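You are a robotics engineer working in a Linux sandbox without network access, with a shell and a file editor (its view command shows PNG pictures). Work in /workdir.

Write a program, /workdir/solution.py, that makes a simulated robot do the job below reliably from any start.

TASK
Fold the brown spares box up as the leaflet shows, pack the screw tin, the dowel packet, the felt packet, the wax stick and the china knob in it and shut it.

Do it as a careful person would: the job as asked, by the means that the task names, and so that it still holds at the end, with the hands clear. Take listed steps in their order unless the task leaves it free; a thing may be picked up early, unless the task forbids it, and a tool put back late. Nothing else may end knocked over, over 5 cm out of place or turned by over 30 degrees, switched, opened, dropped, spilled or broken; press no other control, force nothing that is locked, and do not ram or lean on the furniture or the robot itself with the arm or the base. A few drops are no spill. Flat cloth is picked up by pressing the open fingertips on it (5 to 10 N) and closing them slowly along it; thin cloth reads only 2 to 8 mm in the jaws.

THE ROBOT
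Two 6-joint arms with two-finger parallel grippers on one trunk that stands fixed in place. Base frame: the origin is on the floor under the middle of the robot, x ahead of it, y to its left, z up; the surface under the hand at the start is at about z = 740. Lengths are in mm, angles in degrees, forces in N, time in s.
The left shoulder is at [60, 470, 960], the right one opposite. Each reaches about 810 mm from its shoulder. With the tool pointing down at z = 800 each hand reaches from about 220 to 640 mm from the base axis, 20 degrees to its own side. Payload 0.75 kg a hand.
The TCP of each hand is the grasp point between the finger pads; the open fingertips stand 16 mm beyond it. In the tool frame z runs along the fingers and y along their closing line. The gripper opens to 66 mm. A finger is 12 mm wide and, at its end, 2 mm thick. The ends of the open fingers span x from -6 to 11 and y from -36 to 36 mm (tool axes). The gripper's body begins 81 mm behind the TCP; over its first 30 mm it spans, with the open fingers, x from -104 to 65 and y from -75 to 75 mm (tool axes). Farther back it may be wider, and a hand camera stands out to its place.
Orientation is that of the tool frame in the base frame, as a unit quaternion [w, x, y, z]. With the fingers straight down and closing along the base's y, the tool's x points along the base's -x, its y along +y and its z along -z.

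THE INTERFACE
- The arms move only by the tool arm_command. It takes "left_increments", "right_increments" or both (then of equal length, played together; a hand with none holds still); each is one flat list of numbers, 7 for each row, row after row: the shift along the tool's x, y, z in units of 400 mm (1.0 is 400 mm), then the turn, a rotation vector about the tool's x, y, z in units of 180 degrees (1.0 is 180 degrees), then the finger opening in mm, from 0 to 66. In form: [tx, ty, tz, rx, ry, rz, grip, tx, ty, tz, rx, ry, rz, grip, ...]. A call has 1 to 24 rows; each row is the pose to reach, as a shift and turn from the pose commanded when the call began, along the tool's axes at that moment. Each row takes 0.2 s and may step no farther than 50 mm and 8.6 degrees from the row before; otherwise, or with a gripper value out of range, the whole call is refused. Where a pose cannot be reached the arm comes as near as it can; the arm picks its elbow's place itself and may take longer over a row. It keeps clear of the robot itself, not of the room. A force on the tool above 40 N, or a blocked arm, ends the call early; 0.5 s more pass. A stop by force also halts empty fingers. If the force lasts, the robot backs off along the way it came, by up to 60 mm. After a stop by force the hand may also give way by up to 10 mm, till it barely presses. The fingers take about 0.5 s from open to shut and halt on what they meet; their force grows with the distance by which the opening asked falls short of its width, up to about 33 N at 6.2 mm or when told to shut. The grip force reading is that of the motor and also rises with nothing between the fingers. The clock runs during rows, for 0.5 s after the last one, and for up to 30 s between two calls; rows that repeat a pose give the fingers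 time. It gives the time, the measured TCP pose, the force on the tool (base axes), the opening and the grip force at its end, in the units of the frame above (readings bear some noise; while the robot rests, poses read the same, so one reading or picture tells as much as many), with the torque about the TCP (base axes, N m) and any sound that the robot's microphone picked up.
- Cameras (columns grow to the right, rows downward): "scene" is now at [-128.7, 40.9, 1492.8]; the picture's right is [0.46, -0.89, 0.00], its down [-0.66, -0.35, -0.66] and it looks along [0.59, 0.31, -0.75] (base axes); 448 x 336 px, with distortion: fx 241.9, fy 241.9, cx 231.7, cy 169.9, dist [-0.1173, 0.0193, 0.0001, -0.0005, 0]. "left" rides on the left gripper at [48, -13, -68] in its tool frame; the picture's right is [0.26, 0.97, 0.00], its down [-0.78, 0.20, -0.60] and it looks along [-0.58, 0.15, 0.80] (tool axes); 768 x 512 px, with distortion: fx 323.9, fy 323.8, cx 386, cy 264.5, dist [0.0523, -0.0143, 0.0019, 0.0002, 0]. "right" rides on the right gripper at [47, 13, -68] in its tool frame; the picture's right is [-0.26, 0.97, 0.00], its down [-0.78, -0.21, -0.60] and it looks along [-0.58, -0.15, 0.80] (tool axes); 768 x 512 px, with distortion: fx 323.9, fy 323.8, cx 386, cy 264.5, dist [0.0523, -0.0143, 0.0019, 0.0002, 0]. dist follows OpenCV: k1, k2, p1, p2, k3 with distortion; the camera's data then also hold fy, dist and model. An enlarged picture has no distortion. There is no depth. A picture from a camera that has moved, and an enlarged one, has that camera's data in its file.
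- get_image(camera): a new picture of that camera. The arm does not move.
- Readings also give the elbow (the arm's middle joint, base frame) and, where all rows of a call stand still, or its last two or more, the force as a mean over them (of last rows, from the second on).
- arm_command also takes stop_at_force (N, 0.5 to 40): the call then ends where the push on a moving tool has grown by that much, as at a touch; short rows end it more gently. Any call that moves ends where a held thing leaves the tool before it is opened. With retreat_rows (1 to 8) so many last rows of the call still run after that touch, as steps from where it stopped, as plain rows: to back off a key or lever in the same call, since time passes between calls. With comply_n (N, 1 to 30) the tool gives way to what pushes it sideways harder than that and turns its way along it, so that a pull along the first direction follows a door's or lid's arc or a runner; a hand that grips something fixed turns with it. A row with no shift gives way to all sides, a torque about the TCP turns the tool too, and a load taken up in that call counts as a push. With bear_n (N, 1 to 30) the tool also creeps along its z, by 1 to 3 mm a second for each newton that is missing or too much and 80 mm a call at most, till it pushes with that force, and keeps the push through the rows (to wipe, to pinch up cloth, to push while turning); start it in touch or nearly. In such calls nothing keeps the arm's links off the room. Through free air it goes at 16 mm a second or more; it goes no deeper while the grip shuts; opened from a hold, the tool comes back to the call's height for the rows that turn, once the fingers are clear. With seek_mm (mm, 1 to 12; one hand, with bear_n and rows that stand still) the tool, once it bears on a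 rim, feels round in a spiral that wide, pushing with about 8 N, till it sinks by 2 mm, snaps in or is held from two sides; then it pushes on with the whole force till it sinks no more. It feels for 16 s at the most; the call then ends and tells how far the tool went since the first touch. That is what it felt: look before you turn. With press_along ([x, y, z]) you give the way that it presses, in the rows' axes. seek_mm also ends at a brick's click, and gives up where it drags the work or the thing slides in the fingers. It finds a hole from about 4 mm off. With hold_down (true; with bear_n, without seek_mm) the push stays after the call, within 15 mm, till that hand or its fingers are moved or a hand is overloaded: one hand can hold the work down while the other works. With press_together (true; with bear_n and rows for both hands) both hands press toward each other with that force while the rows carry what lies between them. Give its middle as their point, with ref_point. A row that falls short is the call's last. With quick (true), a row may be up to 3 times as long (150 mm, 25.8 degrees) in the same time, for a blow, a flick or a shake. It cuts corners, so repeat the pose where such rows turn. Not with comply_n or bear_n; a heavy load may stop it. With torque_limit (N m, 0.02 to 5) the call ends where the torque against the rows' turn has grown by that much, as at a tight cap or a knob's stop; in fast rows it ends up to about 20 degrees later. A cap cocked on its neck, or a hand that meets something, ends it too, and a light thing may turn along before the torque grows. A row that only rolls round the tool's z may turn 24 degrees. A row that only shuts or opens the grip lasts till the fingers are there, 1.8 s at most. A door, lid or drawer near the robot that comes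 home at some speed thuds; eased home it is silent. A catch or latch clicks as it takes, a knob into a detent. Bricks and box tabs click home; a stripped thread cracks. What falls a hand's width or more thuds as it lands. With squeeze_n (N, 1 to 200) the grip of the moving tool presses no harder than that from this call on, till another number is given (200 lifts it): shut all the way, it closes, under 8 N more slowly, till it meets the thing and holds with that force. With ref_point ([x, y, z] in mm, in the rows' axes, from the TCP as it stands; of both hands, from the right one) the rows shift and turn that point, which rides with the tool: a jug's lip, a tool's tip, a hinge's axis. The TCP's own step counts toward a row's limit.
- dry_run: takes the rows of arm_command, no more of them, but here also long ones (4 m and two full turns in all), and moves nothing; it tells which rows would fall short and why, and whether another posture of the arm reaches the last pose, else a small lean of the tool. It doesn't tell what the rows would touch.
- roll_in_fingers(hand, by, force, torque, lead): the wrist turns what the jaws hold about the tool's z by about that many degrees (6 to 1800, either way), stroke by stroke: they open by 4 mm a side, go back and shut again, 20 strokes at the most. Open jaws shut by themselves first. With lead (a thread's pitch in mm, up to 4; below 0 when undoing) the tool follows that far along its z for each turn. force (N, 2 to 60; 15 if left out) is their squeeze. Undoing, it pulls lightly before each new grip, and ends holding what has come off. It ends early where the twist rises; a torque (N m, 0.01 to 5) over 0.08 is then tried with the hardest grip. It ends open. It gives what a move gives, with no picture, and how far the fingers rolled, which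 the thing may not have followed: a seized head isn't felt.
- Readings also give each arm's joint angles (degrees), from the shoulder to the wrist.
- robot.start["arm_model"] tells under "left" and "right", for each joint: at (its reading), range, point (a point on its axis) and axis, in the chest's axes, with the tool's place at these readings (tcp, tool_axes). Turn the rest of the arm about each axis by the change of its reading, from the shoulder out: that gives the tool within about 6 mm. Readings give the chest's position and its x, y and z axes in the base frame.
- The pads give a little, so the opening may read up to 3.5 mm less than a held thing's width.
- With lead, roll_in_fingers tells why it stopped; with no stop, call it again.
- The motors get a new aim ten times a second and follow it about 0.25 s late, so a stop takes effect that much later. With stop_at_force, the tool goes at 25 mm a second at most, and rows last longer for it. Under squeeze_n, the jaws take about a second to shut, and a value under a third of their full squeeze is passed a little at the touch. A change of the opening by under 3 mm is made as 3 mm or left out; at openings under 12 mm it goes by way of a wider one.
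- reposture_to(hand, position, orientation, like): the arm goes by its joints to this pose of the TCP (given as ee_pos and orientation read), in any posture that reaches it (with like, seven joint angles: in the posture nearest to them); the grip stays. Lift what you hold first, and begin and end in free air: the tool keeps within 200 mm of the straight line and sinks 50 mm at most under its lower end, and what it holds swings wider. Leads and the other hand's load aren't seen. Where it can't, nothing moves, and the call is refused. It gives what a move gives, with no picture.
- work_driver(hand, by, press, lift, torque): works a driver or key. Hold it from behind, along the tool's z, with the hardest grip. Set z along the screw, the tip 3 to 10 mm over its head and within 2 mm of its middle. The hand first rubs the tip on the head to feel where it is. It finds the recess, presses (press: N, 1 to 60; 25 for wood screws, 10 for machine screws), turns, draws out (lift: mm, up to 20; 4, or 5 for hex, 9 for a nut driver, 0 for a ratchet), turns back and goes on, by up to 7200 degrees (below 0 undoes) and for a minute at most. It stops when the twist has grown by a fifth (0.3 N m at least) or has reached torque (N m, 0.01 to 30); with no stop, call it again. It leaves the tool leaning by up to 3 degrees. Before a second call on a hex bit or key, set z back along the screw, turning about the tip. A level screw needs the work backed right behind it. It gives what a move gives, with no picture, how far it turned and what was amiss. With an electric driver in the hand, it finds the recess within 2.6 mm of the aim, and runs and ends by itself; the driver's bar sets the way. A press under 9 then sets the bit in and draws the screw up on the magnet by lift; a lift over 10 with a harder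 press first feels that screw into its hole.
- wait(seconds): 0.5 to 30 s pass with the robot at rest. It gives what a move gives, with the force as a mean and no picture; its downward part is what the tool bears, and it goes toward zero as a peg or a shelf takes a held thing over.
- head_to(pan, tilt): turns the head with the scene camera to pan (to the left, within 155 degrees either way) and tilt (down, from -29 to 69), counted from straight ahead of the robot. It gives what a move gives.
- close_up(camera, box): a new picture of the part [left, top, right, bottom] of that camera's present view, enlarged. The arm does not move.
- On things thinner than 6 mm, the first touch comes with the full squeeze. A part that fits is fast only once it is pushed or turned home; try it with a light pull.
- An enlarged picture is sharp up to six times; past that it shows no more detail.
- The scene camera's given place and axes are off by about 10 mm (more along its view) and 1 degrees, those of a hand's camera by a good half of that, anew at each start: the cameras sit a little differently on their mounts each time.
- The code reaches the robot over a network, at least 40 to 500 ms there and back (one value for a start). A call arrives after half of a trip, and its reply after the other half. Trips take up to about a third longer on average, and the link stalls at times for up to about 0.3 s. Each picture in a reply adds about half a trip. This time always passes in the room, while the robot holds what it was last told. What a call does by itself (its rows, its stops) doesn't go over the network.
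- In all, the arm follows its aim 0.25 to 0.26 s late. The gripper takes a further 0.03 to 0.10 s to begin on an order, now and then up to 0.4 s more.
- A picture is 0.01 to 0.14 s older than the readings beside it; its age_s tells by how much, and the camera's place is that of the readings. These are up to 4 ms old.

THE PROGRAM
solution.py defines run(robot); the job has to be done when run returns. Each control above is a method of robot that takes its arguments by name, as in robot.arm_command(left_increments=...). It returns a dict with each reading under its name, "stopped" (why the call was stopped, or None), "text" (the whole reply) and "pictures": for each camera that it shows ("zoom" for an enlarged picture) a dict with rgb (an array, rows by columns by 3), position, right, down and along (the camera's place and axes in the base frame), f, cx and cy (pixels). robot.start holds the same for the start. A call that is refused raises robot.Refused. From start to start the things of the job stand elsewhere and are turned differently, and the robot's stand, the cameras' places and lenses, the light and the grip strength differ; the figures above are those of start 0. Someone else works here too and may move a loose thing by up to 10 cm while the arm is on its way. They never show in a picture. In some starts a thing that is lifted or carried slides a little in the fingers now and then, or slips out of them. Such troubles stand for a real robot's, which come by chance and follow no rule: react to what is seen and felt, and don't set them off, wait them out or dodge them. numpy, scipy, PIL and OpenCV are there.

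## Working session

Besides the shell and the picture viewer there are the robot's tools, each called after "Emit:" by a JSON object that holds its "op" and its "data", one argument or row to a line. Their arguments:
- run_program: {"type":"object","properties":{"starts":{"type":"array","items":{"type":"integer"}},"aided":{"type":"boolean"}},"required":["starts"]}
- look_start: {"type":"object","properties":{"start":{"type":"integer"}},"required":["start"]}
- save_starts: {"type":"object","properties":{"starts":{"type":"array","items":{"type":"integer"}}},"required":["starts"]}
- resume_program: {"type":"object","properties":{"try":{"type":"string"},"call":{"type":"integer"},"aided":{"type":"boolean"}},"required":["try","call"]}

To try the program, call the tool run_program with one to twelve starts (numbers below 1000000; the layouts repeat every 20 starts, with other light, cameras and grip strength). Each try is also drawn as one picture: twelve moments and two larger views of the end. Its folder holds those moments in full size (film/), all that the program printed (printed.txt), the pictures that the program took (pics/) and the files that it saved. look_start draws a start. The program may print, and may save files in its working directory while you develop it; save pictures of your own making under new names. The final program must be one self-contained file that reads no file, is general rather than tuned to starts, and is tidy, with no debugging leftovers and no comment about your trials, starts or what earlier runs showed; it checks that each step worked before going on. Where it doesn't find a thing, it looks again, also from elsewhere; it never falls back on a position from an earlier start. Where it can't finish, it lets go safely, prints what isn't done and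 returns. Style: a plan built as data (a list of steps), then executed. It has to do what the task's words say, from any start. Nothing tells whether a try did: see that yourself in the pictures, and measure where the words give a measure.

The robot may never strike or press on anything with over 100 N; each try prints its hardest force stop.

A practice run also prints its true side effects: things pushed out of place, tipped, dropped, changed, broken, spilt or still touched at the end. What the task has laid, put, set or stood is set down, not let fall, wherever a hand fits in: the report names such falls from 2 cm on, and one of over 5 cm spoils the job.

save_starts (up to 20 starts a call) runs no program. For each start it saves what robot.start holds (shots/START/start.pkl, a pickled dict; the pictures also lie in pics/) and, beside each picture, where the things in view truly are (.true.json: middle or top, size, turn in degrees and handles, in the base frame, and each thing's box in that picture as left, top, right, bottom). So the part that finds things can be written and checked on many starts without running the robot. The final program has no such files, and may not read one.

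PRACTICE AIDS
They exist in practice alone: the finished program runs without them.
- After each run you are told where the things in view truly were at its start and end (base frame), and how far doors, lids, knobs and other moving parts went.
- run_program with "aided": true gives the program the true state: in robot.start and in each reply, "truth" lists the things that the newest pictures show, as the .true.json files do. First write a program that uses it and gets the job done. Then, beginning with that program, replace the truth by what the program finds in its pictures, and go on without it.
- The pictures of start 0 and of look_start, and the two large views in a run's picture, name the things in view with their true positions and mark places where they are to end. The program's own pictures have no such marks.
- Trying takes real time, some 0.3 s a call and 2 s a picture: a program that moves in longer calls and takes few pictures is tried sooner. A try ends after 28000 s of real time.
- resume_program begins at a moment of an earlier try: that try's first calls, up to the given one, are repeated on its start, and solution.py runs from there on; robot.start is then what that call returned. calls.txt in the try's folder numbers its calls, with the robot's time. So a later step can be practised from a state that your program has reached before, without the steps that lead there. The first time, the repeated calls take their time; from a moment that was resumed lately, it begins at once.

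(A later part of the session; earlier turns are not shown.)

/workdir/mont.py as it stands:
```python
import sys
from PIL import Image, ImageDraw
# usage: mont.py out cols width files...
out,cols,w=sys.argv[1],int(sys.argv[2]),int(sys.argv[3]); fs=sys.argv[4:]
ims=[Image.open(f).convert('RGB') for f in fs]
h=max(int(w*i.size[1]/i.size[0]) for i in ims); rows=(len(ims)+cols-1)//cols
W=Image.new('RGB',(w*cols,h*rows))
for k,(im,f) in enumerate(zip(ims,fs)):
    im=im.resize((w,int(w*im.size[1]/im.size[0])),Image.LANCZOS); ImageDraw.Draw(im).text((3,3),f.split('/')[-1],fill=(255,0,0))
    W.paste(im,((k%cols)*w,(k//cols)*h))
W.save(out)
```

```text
truly, at the start (base frame, mm): brown spares box middle [449.0, 404.0, 741.0], turned 11.0 degrees; screw tin middle [489.0, -63.0, 753.0], turned 160.0 degrees; brown spares box inside top [448.0, 405.0, 743.0], turned 11.0 degrees; dowel packet middle [497.0, 32.0, 753.0], turned 166.0 degrees; felt packet middle [410.0, -33.0, 752.0], turned 152.0 degrees; wax stick middle [388.0, 71.0, 752.0], turned 155.0 degrees; china knob middle [336.0, -8.0, 756.0], turned 160.0 degrees; flat grey tray middle [427.0, 8.0, 745.0], turned 160.0 degrees; brown spares box front wall middle [469.0, 296.0, 741.0], turned to -0.0 degrees (shut 90.0, open 0.0); brown spares box wall top middle [475.0, 266.0, 741.0], turned to -0.0 degrees (shut 90.0, open 0.0); brown spares box inner wall middle [480.0, 236.0, 741.0], turned to -0.0 degrees (shut 90.0, open 0.0); brown spares box left front ear middle [347.0, 275.0, 741.0], turned to -0.0 degrees (shut 90.0, open 0.0); brown spares box left side middle [327.0, 381.0, 741.0], turned to 0.0 degrees (shut 90.0, open 0.0); brown spares box right front ear middle [590.0, 321.0, 741.0], turned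 to -0.0 degrees (shut 90.0, open 0.0); brown spares box right side middle [571.0, 427.0, 741.0], turned to 0.0 degrees (shut 90.0, open 0.0); brown spares box back wall middle [429.0, 511.0, 741.0], turned to -0.0 degrees (shut 90.0, open 0.0)
truly, at the end (base frame, mm): brown spares box left lid wing middle [356.0, 430.0, 774.0], turned to 88.6 degrees (shut 90.0, open 0.0); brown spares box lid middle [448.0, 434.0, 796.0], turned to 92.9 degrees (shut 90.0, open 0.0); brown spares box back wall middle [447.0, 510.0, 769.0], turned to 87.7 degrees (shut 90.0, open 0.0); brown spares box left side middle [352.0, 426.0, 769.0], turned to 89.4 degrees (shut 90.0, open 0.0); brown spares box wall top middle [449.0, 349.0, 796.0], turned to 90.6 degrees (shut 90.0, open 0.0); brown spares box lid flap middle [449.0, 357.0, 772.0], turned to 86.9 degrees (shut 90.0, open 0.0); brown spares box right lid wing middle [540.0, 432.0, 774.0], turned to 90.1 degrees (shut 90.0, open 0.0); brown spares box front wall middle [449.0, 345.0, 769.0], turned to 89.5 degrees (shut 90.0, open 0.0); brown spares box right side middle [545.0, 428.0, 769.0], turned to 89.4 degrees (shut 90.0, open 0.0)
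truly, parts that move: brown spares box front wall turns from 90 (shut) to 0 (open) degrees: -0 at the start, -1.2 to 118.6 on the way, 89.5 at the end; brown spares box wall top turns from 90 (shut) to 0 (open) degrees: -0 at the start, -0.1 to 150.7 on the way, 90.6 at the end; brown spares box inner wall turns from 90 (shut) to 0 (open) degrees: -0 at the start, -2.6 to 107.2 on the way, 88.6 at the end; brown spares box left front ear turns from 90 (shut) to 0 (open) degrees: -0 at the start, -61.5 to 156.2 on the way, 89.6 at the end; brown spares box left side turns from 90 (shut) to 0 (open) degrees: 0 at the start, 0 to 155.1 on the way, 89.4 at the end; brown spares box right front ear turns from 90 (shut) to 0 (open) degrees: -0 at the start, -40.3 to 157.6 on the way, 89.6 at the end; brown spares box right side turns from 90 (shut) to 0 (open) degrees: 0 at the start, 0 to 151.3 on the way, 89.4 at the end; brown spares box back wall turns from 90 (shut) to 0 (open) degrees: -0 at the start, -8.3 to 87.7 on the way, 87.7 at the end
The box is folded, packed and shut.

start 712: the program ran to its end; ended at 2925 s after 1564 calls; force stops 0; side effects: none; picture: runs/140_start712/film.png
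truly, at the start (base frame, mm): brown spares box middle [468.0, 365.0, 741.0], turned 10.0 degrees; screw tin middle [551.0, -50.0, 753.0], turned -173.0 degrees; brown spares box inside top [467.0, 367.0, 743.0], turned 10.0 degrees; dowel packet middle [515.0, 38.0, 753.0], turned -167.0 degrees; felt packet middle [467.0, -59.0, 752.0], turned 179.0 degrees; wax stick middle [400.0, 23.0, 752.0], turned -178.0 degrees; china knob middle [389.0, -71.0, 756.0], turned -173.0 degrees; flat grey tray middle [463.0, -15.0, 745.0], turned -173.0 degrees; brown spares box left front ear middle [365.0, 237.0, 741.0], turned to -0.0 degrees (shut 90.0, open 0.0); brown spares box left side middle [346.0, 343.0, 741.0], turned to 0.0 degrees (shut 90.0, open 0.0); brown spares box front wall middle [488.0, 258.0, 741.0], turned to -0.0 degrees (shut 90.0, open 0.0); brown spares box wall top middle [493.0, 227.0, 741.0], turned to -0.0 degrees (shut 90.0, open 0.0); brown spares box inner wall middle [499.0, 198.0, 741.0], turned to -0.0 degrees (shut 90.0, open 0.0); brown spares box left back ear middle [326.0, 449.0, 741.0], turned to 0.0 degrees (shut 90.0, open 0.0); brown spares box back wall middle [448.0, 473.0, 741.0], turned to -0.0 degrees (shut 90.0, open 0.0); brown spares box right front ear middle [609.0, 282.0, 741.0], turned to -0.0 degrees (shut 90.0, open 0.0)
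truly, at the end (base frame, mm): brown spares box back wall middle [453.0, 469.0, 769.0], turned to 87.7 degrees (shut 90.0, open 0.0); brown spares box left lid wing middle [362.0, 390.0, 774.0], turned to 90.4 degrees (shut 90.0, open 0.0); brown spares box lid middle [454.0, 393.0, 795.0], turned to 93.0 degrees (shut 90.0, open 0.0); brown spares box left side middle [357.0, 386.0, 769.0], turned to 89.6 degrees (shut 90.0, open 0.0); brown spares box wall top middle [454.0, 308.0, 796.0], turned to 93.7 degrees (shut 90.0, open 0.0); brown spares box right lid wing middle [546.0, 391.0, 774.0], turned to 91.0 degrees (shut 90.0, open 0.0); brown spares box lid flap middle [454.0, 316.0, 771.0], turned to 86.8 degrees (shut 90.0, open 0.0); brown spares box inner wall middle [454.0, 312.0, 769.0], turned to 85.5 degrees (shut 90.0, open 0.0); brown spares box right side middle [551.0, 387.0, 769.0], turned to 89.6 degrees (shut 90.0, open 0.0); brown spares box front wall middle [454.0, 304.0, 769.0], turned to 89.5 degrees (shut 90.0, open 0.0)
truly, parts that move: brown spares box left front ear turns from 90 (shut) to 0 (open) degrees: -0 at the start, -40.9 to 152.1 on the way, 89.6 at the end; brown spares box left side turns from 90 (shut) to 0 (open) degrees: 0 at the start, 0 to 149.7 on the way, 89.6 at the end; brown spares box front wall turns from 90 (shut) to 0 (open) degrees: -0 at the start, -0.3 to 111 on the way, 89.5 at the end; brown spares box wall top turns from 90 (shut) to 0 (open) degrees: -0 at the start, -0 to 150.8 on the way, 93.7 at the end; brown spares box inner wall turns from 90 (shut) to 0 (open) degrees: -0 at the start, -2.6 to 104.1 on the way, 85.5 at the end; brown spares box left back ear turns from 90 (shut) to 0 (open)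 degrees: 0 at the start, -40.9 to 144.4 on the way, 89.5 at the end; brown spares box back wall turns from 90 (shut) to 0 (open) degrees: -0 at the start, -2.1 to 87.7 on the way, 87.7 at the end; brown spares box right front ear turns from 90 (shut) to 0 (open) degrees: -0 at the start, -40 to 152.3 on the way, 89.6 at the end
The box is folded, packed and shut.

start 714: the program ran to its end; ended at 2648 s after 1472 calls; force stops 2, the hardest at 40 N; side effects: none; picture: runs/140_start714/film.png
truly, at the start (base frame, mm): brown spares box middle [429.0, 404.0, 741.0], turned -11.0 degrees; screw tin middle [460.0, 99.0, 753.0], turned -87.0 degrees; brown spares box inside top [429.0, 406.0, 743.0], turned -11.0 degrees; dowel packet middle [369.0, 69.0, 753.0], turned -81.0 degrees; felt packet middle [462.0, 14.0, 752.0], turned -95.0 degrees; wax stick middle [375.0, -47.0, 752.0], turned -92.0 degrees; china knob middle [468.0, -64.0, 756.0], turned -87.0 degrees; flat grey tray middle [418.0, 13.0, 745.0], turned -87.0 degrees; brown spares box left side middle [306.0, 427.0, 741.0], turned to 0.0 degrees (shut 90.0, open 0.0); brown spares box front wall middle [409.0, 297.0, 741.0], turned to -0.0 degrees (shut 90.0, open 0.0); brown spares box left front ear middle [287.0, 321.0, 741.0], turned to -0.0 degrees (shut 90.0, open 0.0); brown spares box wall top middle [403.0, 267.0, 741.0], turned to -0.0 degrees (shut 90.0, open 0.0); brown spares box back wall middle [449.0, 512.0, 741.0], turned to -0.0 degrees (shut 90.0, open 0.0); brown spares box left back ear middle [326.0, 533.0, 741.0], turned to 0.0 degrees (shut 90.0, open 0.0); brown spares box inner wall middle [397.0, 237.0, 741.0], turned to -0.0 degrees (shut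 90.0, open 0.0); brown spares box right side middle [551.0, 382.0, 741.0], turned to 0.0 degrees (shut 90.0, open 0.0)
truly, at the end (base frame, mm): brown spares box lid middle [451.0, 425.0, 796.0], turned to 92.0 degrees (shut 90.0, open 0.0); brown spares box left lid wing middle [359.0, 423.0, 775.0], turned to 88.1 degrees (shut 90.0, open 0.0); brown spares box back wall middle [453.0, 500.0, 769.0], turned to 88.4 degrees (shut 90.0, open 0.0); brown spares box left side middle [354.0, 420.0, 769.0], turned to 89.3 degrees (shut 90.0, open 0.0); brown spares box wall top middle [450.0, 340.0, 796.0], turned to 91.1 degrees (shut 90.0, open 0.0); brown spares box lid flap middle [450.0, 348.0, 772.0], turned to 87.9 degrees (shut 90.0, open 0.0); brown spares box inner wall middle [450.0, 343.0, 769.0], turned to 88.2 degrees (shut 90.0, open 0.0); brown spares box right lid wing middle [543.0, 420.0, 775.0], turned to 90.8 degrees (shut 90.0, open 0.0); brown spares box front wall middle [450.0, 336.0, 769.0], turned to 89.5 degrees (shut 90.0, open 0.0); brown spares box right side middle [548.0, 416.0, 769.0], turned to 89.3 degrees (shut 90.0, open 0.0)
truly, parts that move: brown spares box left side turns from 90 (shut) to 0 (open) degrees: 0 at the start, 0 to 151.9 on the way, 89.3 at the end; brown spares box front wall turns from 90 (shut) to 0 (open) degrees: -0 at the start, -0.5 to 112.7 on the way, 89.5 at the end; brown spares box left front ear turns from 90 (shut) to 0 (open) degrees: -0 at the start, -48.7 to 151.3 on the way, 89.6 at the end; brown spares box wall top turns from 90 (shut) to 0 (open) degrees: -0 at the start, -0 to 150.6 on the way, 91.1 at the end; brown spares box back wall turns from 90 (shut) to 0 (open) degrees: -0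 at the start, -1.4 to 88.4 on the way, 88.4 at the end; brown spares box left back ear turns from 90 (shut) to 0 (open) degrees: 0 at the start, -48.7 to 140.8 on the way, 89.5 at the end; brown spares box inner wall turns from 90 (shut) to 0 (open) degrees: -0 at the start, -2.4 to 109.2 on the way, 88.2 at the end; brown spares box right side turns from 90 (shut) to 0 (open) degrees: 0 at the start, 0 to 149.8 on the way, 89.3 at the end
Backing off from squeeze: stopped in row 2 (left hand): the force on the tool passed its limit at 40 N (the readings are from after the stop); the commanded pose is now the measured one
The box is folded, packed and shut.

start 715: the program ran to its end; ended at 2496 s after 1490 calls; force stops 0; side effects: none; picture: runs/140_start715/film.png
truly, at the start (base frame, mm): brown spares box middle [437.0, 340.0, 741.0], turned 16.0 degrees; screw tin middle [521.0, 59.0, 753.0], turned -96.0 degrees; brown spares box inside top [436.0, 341.0, 743.0], turned 16.0 degrees; dowel packet middle [427.0, 44.0, 753.0], turned -90.0 degrees; felt packet middle [511.0, -25.0, 752.0], turned -104.0 degrees; wax stick middle [416.0, -72.0, 752.0], turned -101.0 degrees; china knob middle [505.0, -103.0, 756.0], turned -96.0 degrees; brown spares box front wall middle [467.0, 235.0, 741.0], turned to -0.0 degrees (shut 90.0, open 0.0); flat grey tray middle [467.0, -19.0, 745.0], turned -96.0 degrees; brown spares box left side middle [317.0, 306.0, 741.0], turned to 0.0 degrees (shut 90.0, open 0.0); brown spares box wall top middle [475.0, 205.0, 741.0], turned to -0.0 degrees (shut 90.0, open 0.0); brown spares box back wall middle [407.0, 445.0, 741.0], turned to -0.0 degrees (shut 90.0, open 0.0); brown spares box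 left front ear middle [347.0, 203.0, 741.0], turned to -0.0 degrees (shut 90.0, open 0.0); brown spares box right side middle [556.0, 374.0, 741.0], turned to 0.0 degrees (shut 90.0, open 0.0); brown spares box inner wall middle [483.0, 176.0, 741.0], turned to -0.0 degrees (shut 90.0, open 0.0); brown spares box left back ear middle [288.0, 410.0, 741.0], turned to 0.0 degrees (shut 90.0, open 0.0)
truly, at the end (base frame, mm): brown spares box back wall middle [449.0, 436.0, 769.0], turned to 87.7 degrees (shut 90.0, open 0.0); brown spares box lid middle [449.0, 360.0, 796.0], turned to 92.8 degrees (shut 90.0, open 0.0); brown spares box left lid wing middle [357.0, 356.0, 774.0], turned to 89.9 degrees (shut 90.0, open 0.0); brown spares box left side middle [352.0, 353.0, 769.0], turned to 89.4 degrees (shut 90.0, open 0.0); brown spares box wall top middle [450.0, 275.0, 796.0], turned to 90.5 degrees (shut 90.0, open 0.0); brown spares box right lid wing middle [541.0, 358.0, 774.0], turned to 89.7 degrees (shut 90.0, open 0.0); brown spares box lid flap middle [450.0, 283.0, 772.0], turned to 87.0 degrees (shut 90.0, open 0.0); brown spares box right side middle [546.0, 354.0, 769.0], turned to 89.4 degrees (shut 90.0, open 0.0); brown spares box front wall middle [450.0, 271.0, 769.0], turned to 89.5 degrees (shut 90.0, open 0.0)
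truly, parts that move: brown spares box front wall turns from 90 (shut) to 0 (open) degrees: -0 at the start, -0.4 to 108.1 on the way, 89.5 at the end; brown spares box left side turns from 90 (shut) to 0 (open) degrees: 0 at the start, 0 to 151.9 on the way, 89.4 at the end; brown spares box wall top turns from 90 (shut) to 0 (open) degrees: -0 at the start, -0 to 149.6 on the way, 90.5 at the end; brown spares box back wall turns from 90 (shut) to 0 (open) degrees: -0 at the start, -4.1 to 87.7 on the way, 87.7 at the end; brown spares box left front ear turns from 90 (shut) to 0 (open) degrees: -0 at the start, -47.6 to 150.5 on the way, 89.6 at the end; brown spares box right side turns from 90 (shut) to 0 (open) degrees: 0 at the start, 0 to 149.5 on the way, 89.4 at the end; brown spares box inner wall turns from 90 (shut) to 0 (open) degrees: -0 at the start, -1.7 to 108.3 on the way, 88.8 at the end; brown spares box left back ear turns from 90 (shut) to 0 (open) degrees: 0 at the start, -47.5 to 138.6 on the way, 89.5 at the end
The box is folded, packed and shut.

start 717: the program ran to its end; ended at 2287 s after 1434 calls; force stops 0; side effects: none; picture: runs/140_start717/film.png
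truly, at the start (base frame, mm): brown spares box middle [413.0, 380.0, 741.0], turned -29.0 degrees; screw tin middle [534.0, 16.0, 753.0], turned -158.0 degrees; brown spares box inside top [414.0, 382.0, 743.0], turned -29.0 degrees; dowel packet middle [476.0, 92.0, 753.0], turned -152.0 degrees; felt packet middle [455.0, -14.0, 752.0], turned -166.0 degrees; wax stick middle [369.0, 48.0, 752.0], turned -163.0 degrees; china knob middle [383.0, -46.0, 756.0], turned -158.0 degrees; flat grey tray middle [440.0, 27.0, 745.0], turned -158.0 degrees; brown spares box wall top middle [344.0, 258.0, 741.0], turned to -0.0 degrees (shut 90.0, open 0.0); brown spares box inner wall middle [329.0, 231.0, 741.0], turned to -0.0 degrees (shut 90.0, open 0.0); brown spares box front wall middle [360.0, 285.0, 741.0], turned to -0.0 degrees (shut 90.0, open 0.0); brown spares box left front ear middle [252.0, 347.0, 741.0], turned to -0.0 degrees (shut 90.0, open 0.0); brown spares box right front ear middle [468.0, 225.0, 741.0], turned to -0.0 degrees (shut 90.0, open 0.0); brown spares box left side middle [305.0, 441.0, 741.0], turned to 0.0 degrees (shut 90.0, open 0.0); brown spares box right side middle [521.0, 319.0, 741.0], turned to 0.0 degrees (shut 90.0, open 0.0); brown spares box back wall middle [467.0, 475.0, 741.0], turned to -0.0 degrees (shut 90.0, open 0.0)
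truly, at the end (base frame, mm): brown spares box back wall middle [396.0, 477.0, 769.0], turned to 87.7 degrees (shut 90.0, open 0.0); brown spares box lid middle [396.0, 401.0, 796.0], turned to 92.4 degrees (shut 90.0, open 0.0); brown spares box left lid wing middle [304.0, 397.0, 775.0], turned to 90.8 degrees (shut 90.0, open 0.0); brown spares box left side middle [299.0, 394.0, 769.0], turned to 89.4 degrees (shut 90.0, open 0.0); brown spares box right lid wing middle [488.0, 398.0, 775.0], turned to 90.4 degrees (shut 90.0, open 0.0); brown spares box wall top middle [396.0, 316.0, 797.0], turned to 90.4 degrees (shut 90.0, open 0.0); brown spares box right side middle [493.0, 394.0, 769.0], turned to 89.4 degrees (shut 90.0, open 0.0); brown spares box lid flap middle [396.0, 324.0, 773.0], turned to 87.4 degrees (shut 90.0, open 0.0); brown spares box front wall middle [396.0, 312.0, 769.0], turned to 89.5 degrees (shut 90.0, open 0.0)
truly, parts that move: brown spares box wall top turns from 90 (shut) to 0 (open) degrees: -0 at the start, -0 to 152.7 on the way, 90.4 at the end; brown spares box inner wall turns from 90 (shut) to 0 (open) degrees: -0 at the start, -1.4 to 108.3 on the way, 88.9 at the end; brown spares box front wall turns from 90 (shut) to 0 (open) degrees: -0 at the start, -0.9 to 109.7 on the way, 89.5 at the end; brown spares box left front ear turns from 90 (shut) to 0 (open) degrees: -0 at the start, -53.7 to 151.3 on the way, 89.6 at the end; brown spares box right front ear turns from 90 (shut) to 0 (open) degrees: -0 at the start, -27.5 to 151.2 on the way, 89.6 at the end; brown spares box left side turns from 90 (shut) to 0 (open) degrees: 0 at the start, 0 to 153.5 on the way, 89.4 at the end; brown spares box right side turns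 from 90 (shut) to 0 (open) degrees: 0 at the start, 0 to 147.8 on the way, 89.4 at the end; brown spares box back wall turns from 90 (shut) to 0 (open) degrees: -0 at the start, -5.7 to 87.7 on the way, 87.7 at the end
The box is folded, packed and shut.

start 718: the program ran to its end; ended at 2690 s after 1426 calls; force stops 0; side effects: none; picture: runs/140_start718/film.png
truly, at the start (base frame, mm): brown spares box middle [489.0, 378.0, 741.0], turned 15.0 degrees; screw tin middle [372.0, -31.0, 753.0], turned 68.0 degrees; brown spares box inside top [489.0, 379.0, 743.0], turned 15.0 degrees; dowel packet middle [466.0, -43.0, 753.0], turned 74.0 degrees; felt packet middle [406.0, 47.0, 752.0], turned 60.0 degrees; wax stick middle [510.0, 65.0, 752.0], turned 63.0 degrees; china knob middle [433.0, 120.0, 756.0], turned 68.0 degrees; flat grey tray middle [446.0, 29.0, 745.0], turned 68.0 degrees; brown spares box left side middle [369.0, 346.0, 741.0], turned to 0.0 degrees (shut 90.0, open 0.0); brown spares box left front ear middle [397.0, 242.0, 741.0], turned to -0.0 degrees (shut 90.0, open 0.0); brown spares box left back ear middle [342.0, 450.0, 741.0], turned to 0.0 degrees (shut 90.0, open 0.0); brown spares box front wall middle [517.0, 272.0, 741.0], turned to -0.0 degrees (shut 90.0, open 0.0); brown spares box wall top middle [525.0, 242.0, 741.0], turned to -0.0 degrees (shut 90.0, open 0.0); brown spares box back wall middle [461.0, 483.0, 741.0], turned to -0.0 degrees (shut 90.0, open 0.0); brown spares box inner wall middle [533.0, 213.0, 741.0], turned to -0.0 degrees (shut 90.0, open 0.0); brown spares box left lid wing middle [324.0, 558.0, 741.0], turned to 0.0 degrees (shut 90.0, open 0.0)
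truly, at the end (base frame, mm): brown spares box back wall middle [446.0, 483.0, 769.0], turned to 87.7 degrees (shut 90.0, open 0.0); brown spares box left lid wing middle [354.0, 404.0, 774.0], turned to 91.4 degrees (shut 90.0, open 0.0); brown spares box lid middle [446.0, 407.0, 796.0], turned to 92.9 degrees (shut 90.0, open 0.0); brown spares box left side middle [349.0, 400.0, 769.0], turned to 89.4 degrees (shut 90.0, open 0.0); brown spares box wall top middle [446.0, 322.0, 797.0], turned to 90.3 degrees (shut 90.0, open 0.0); brown spares box lid flap middle [446.0, 330.0, 772.0], turned to 86.9 degrees (shut 90.0, open 0.0); brown spares box right lid wing middle [537.0, 404.0, 774.0], turned to 91.6 degrees (shut 90.0, open 0.0); brown spares box front wall middle [446.0, 318.0, 769.0], turned to 89.5 degrees (shut 90.0, open 0.0); brown spares box right side middle [543.0, 401.0, 769.0], turned to 89.4 degrees (shut 90.0, open 0.0)
truly, parts that move: brown spares box left side turns from 90 (shut) to 0 (open) degrees: 0 at the start, 0 to 155.5 on the way, 89.4 at the end; brown spares box left front ear turns from 90 (shut) to 0 (open) degrees: -0 at the start, -60.4 to 150.8 on the way, 89.6 at the end; brown spares box left back ear turns from 90 (shut) to 0 (open) degrees: 0 at the start, -60.4 to 140.5 on the way, 89.5 at the end; brown spares box front wall turns from 90 (shut) to 0 (open) degrees: -0 at the start, -0.8 to 108.5 on the way, 89.5 at the end; brown spares box wall top turns from 90 (shut) to 0 (open) degrees: -0 at the start, -0.2 to 150.5 on the way, 90.3 at the end; brown spares box back wall turns from 90 (shut) to 0 (open) degrees: -0 at the start, -10 to 87.7 on the way, 87.7 at the end; brown spares box inner wall turns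 from 90 (shut) to 0 (open) degrees: -0 at the start, -1.2 to 108.7 on the way, 88.9 at the end; brown spares box left lid wing turns from 90 (shut) to 0 (open) degrees: 0 at the start, 0 to 157.2 on the way, 91.4 at the end
The box is folded, packed and shut.
```

```bash
cd /workdir && cmp solution.py old/final_g.py && cmp solution.py runs/140_start701/solution.py && echo same-as-tested; F=""; for d in runs/140_start*; do f=$(ls -v $d/pics/*_left.png | tail -6 | head -1); n=v/p_${d##*start}.png; python3 -c "
import cv2,sys; im=cv2.imread('$f'); cv2.imwrite('$n',im[20:360,190:700])"; F="$F $n"; done; python3 mont.py v/packed.png 4 480 $F; python3 mont.py v/e701.png 3 640 $(ls -v runs/140_start701/pics/*_left.png | tail -6)
```

```text
same-as-tested
```

View /workdir/v/packed.png

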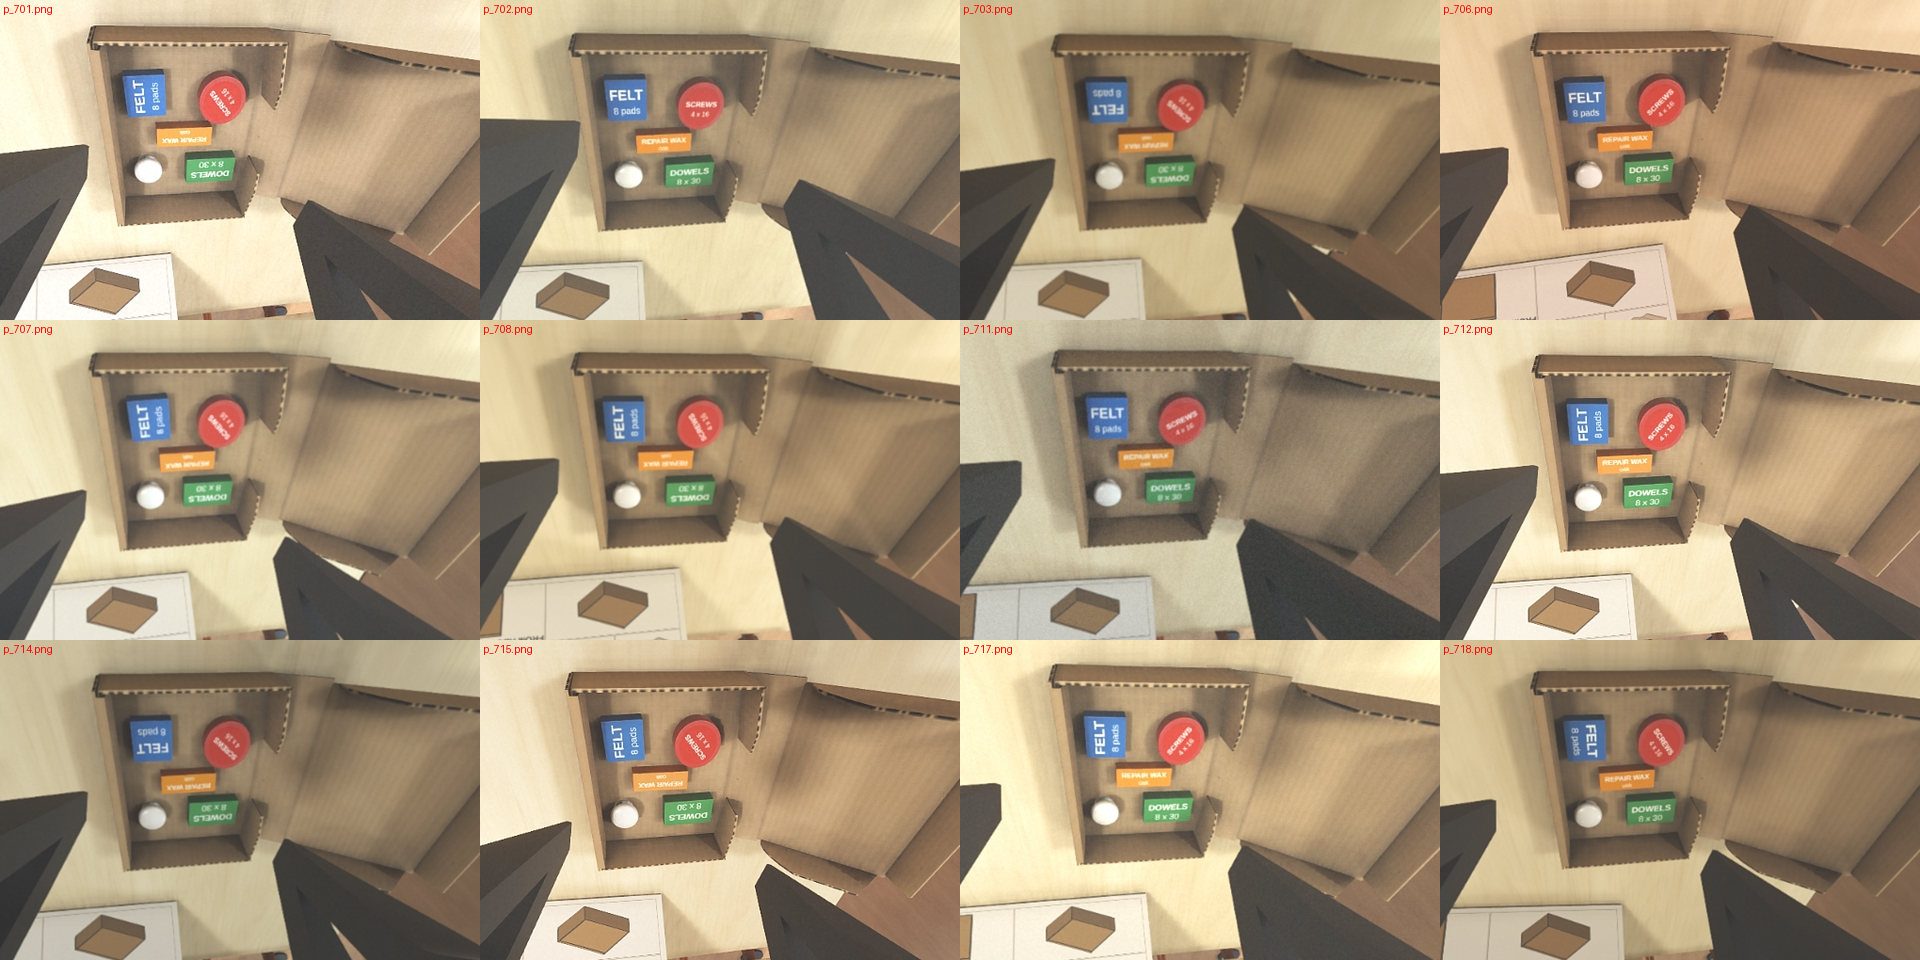

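View /workdir/v/e701.png

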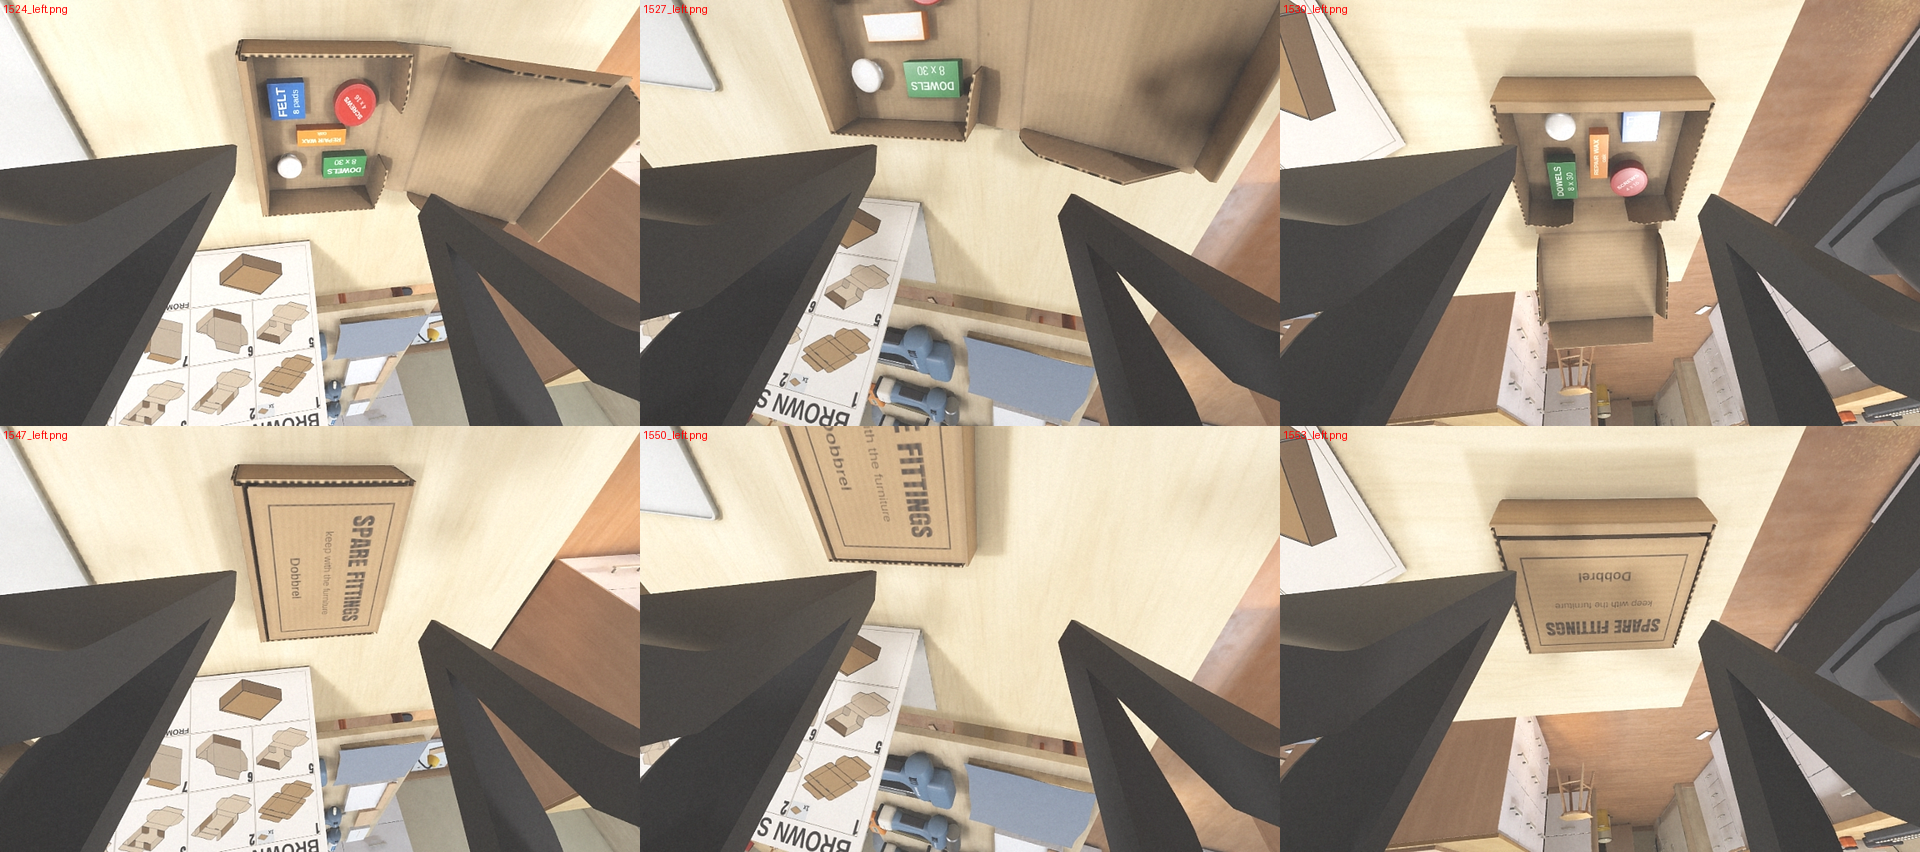

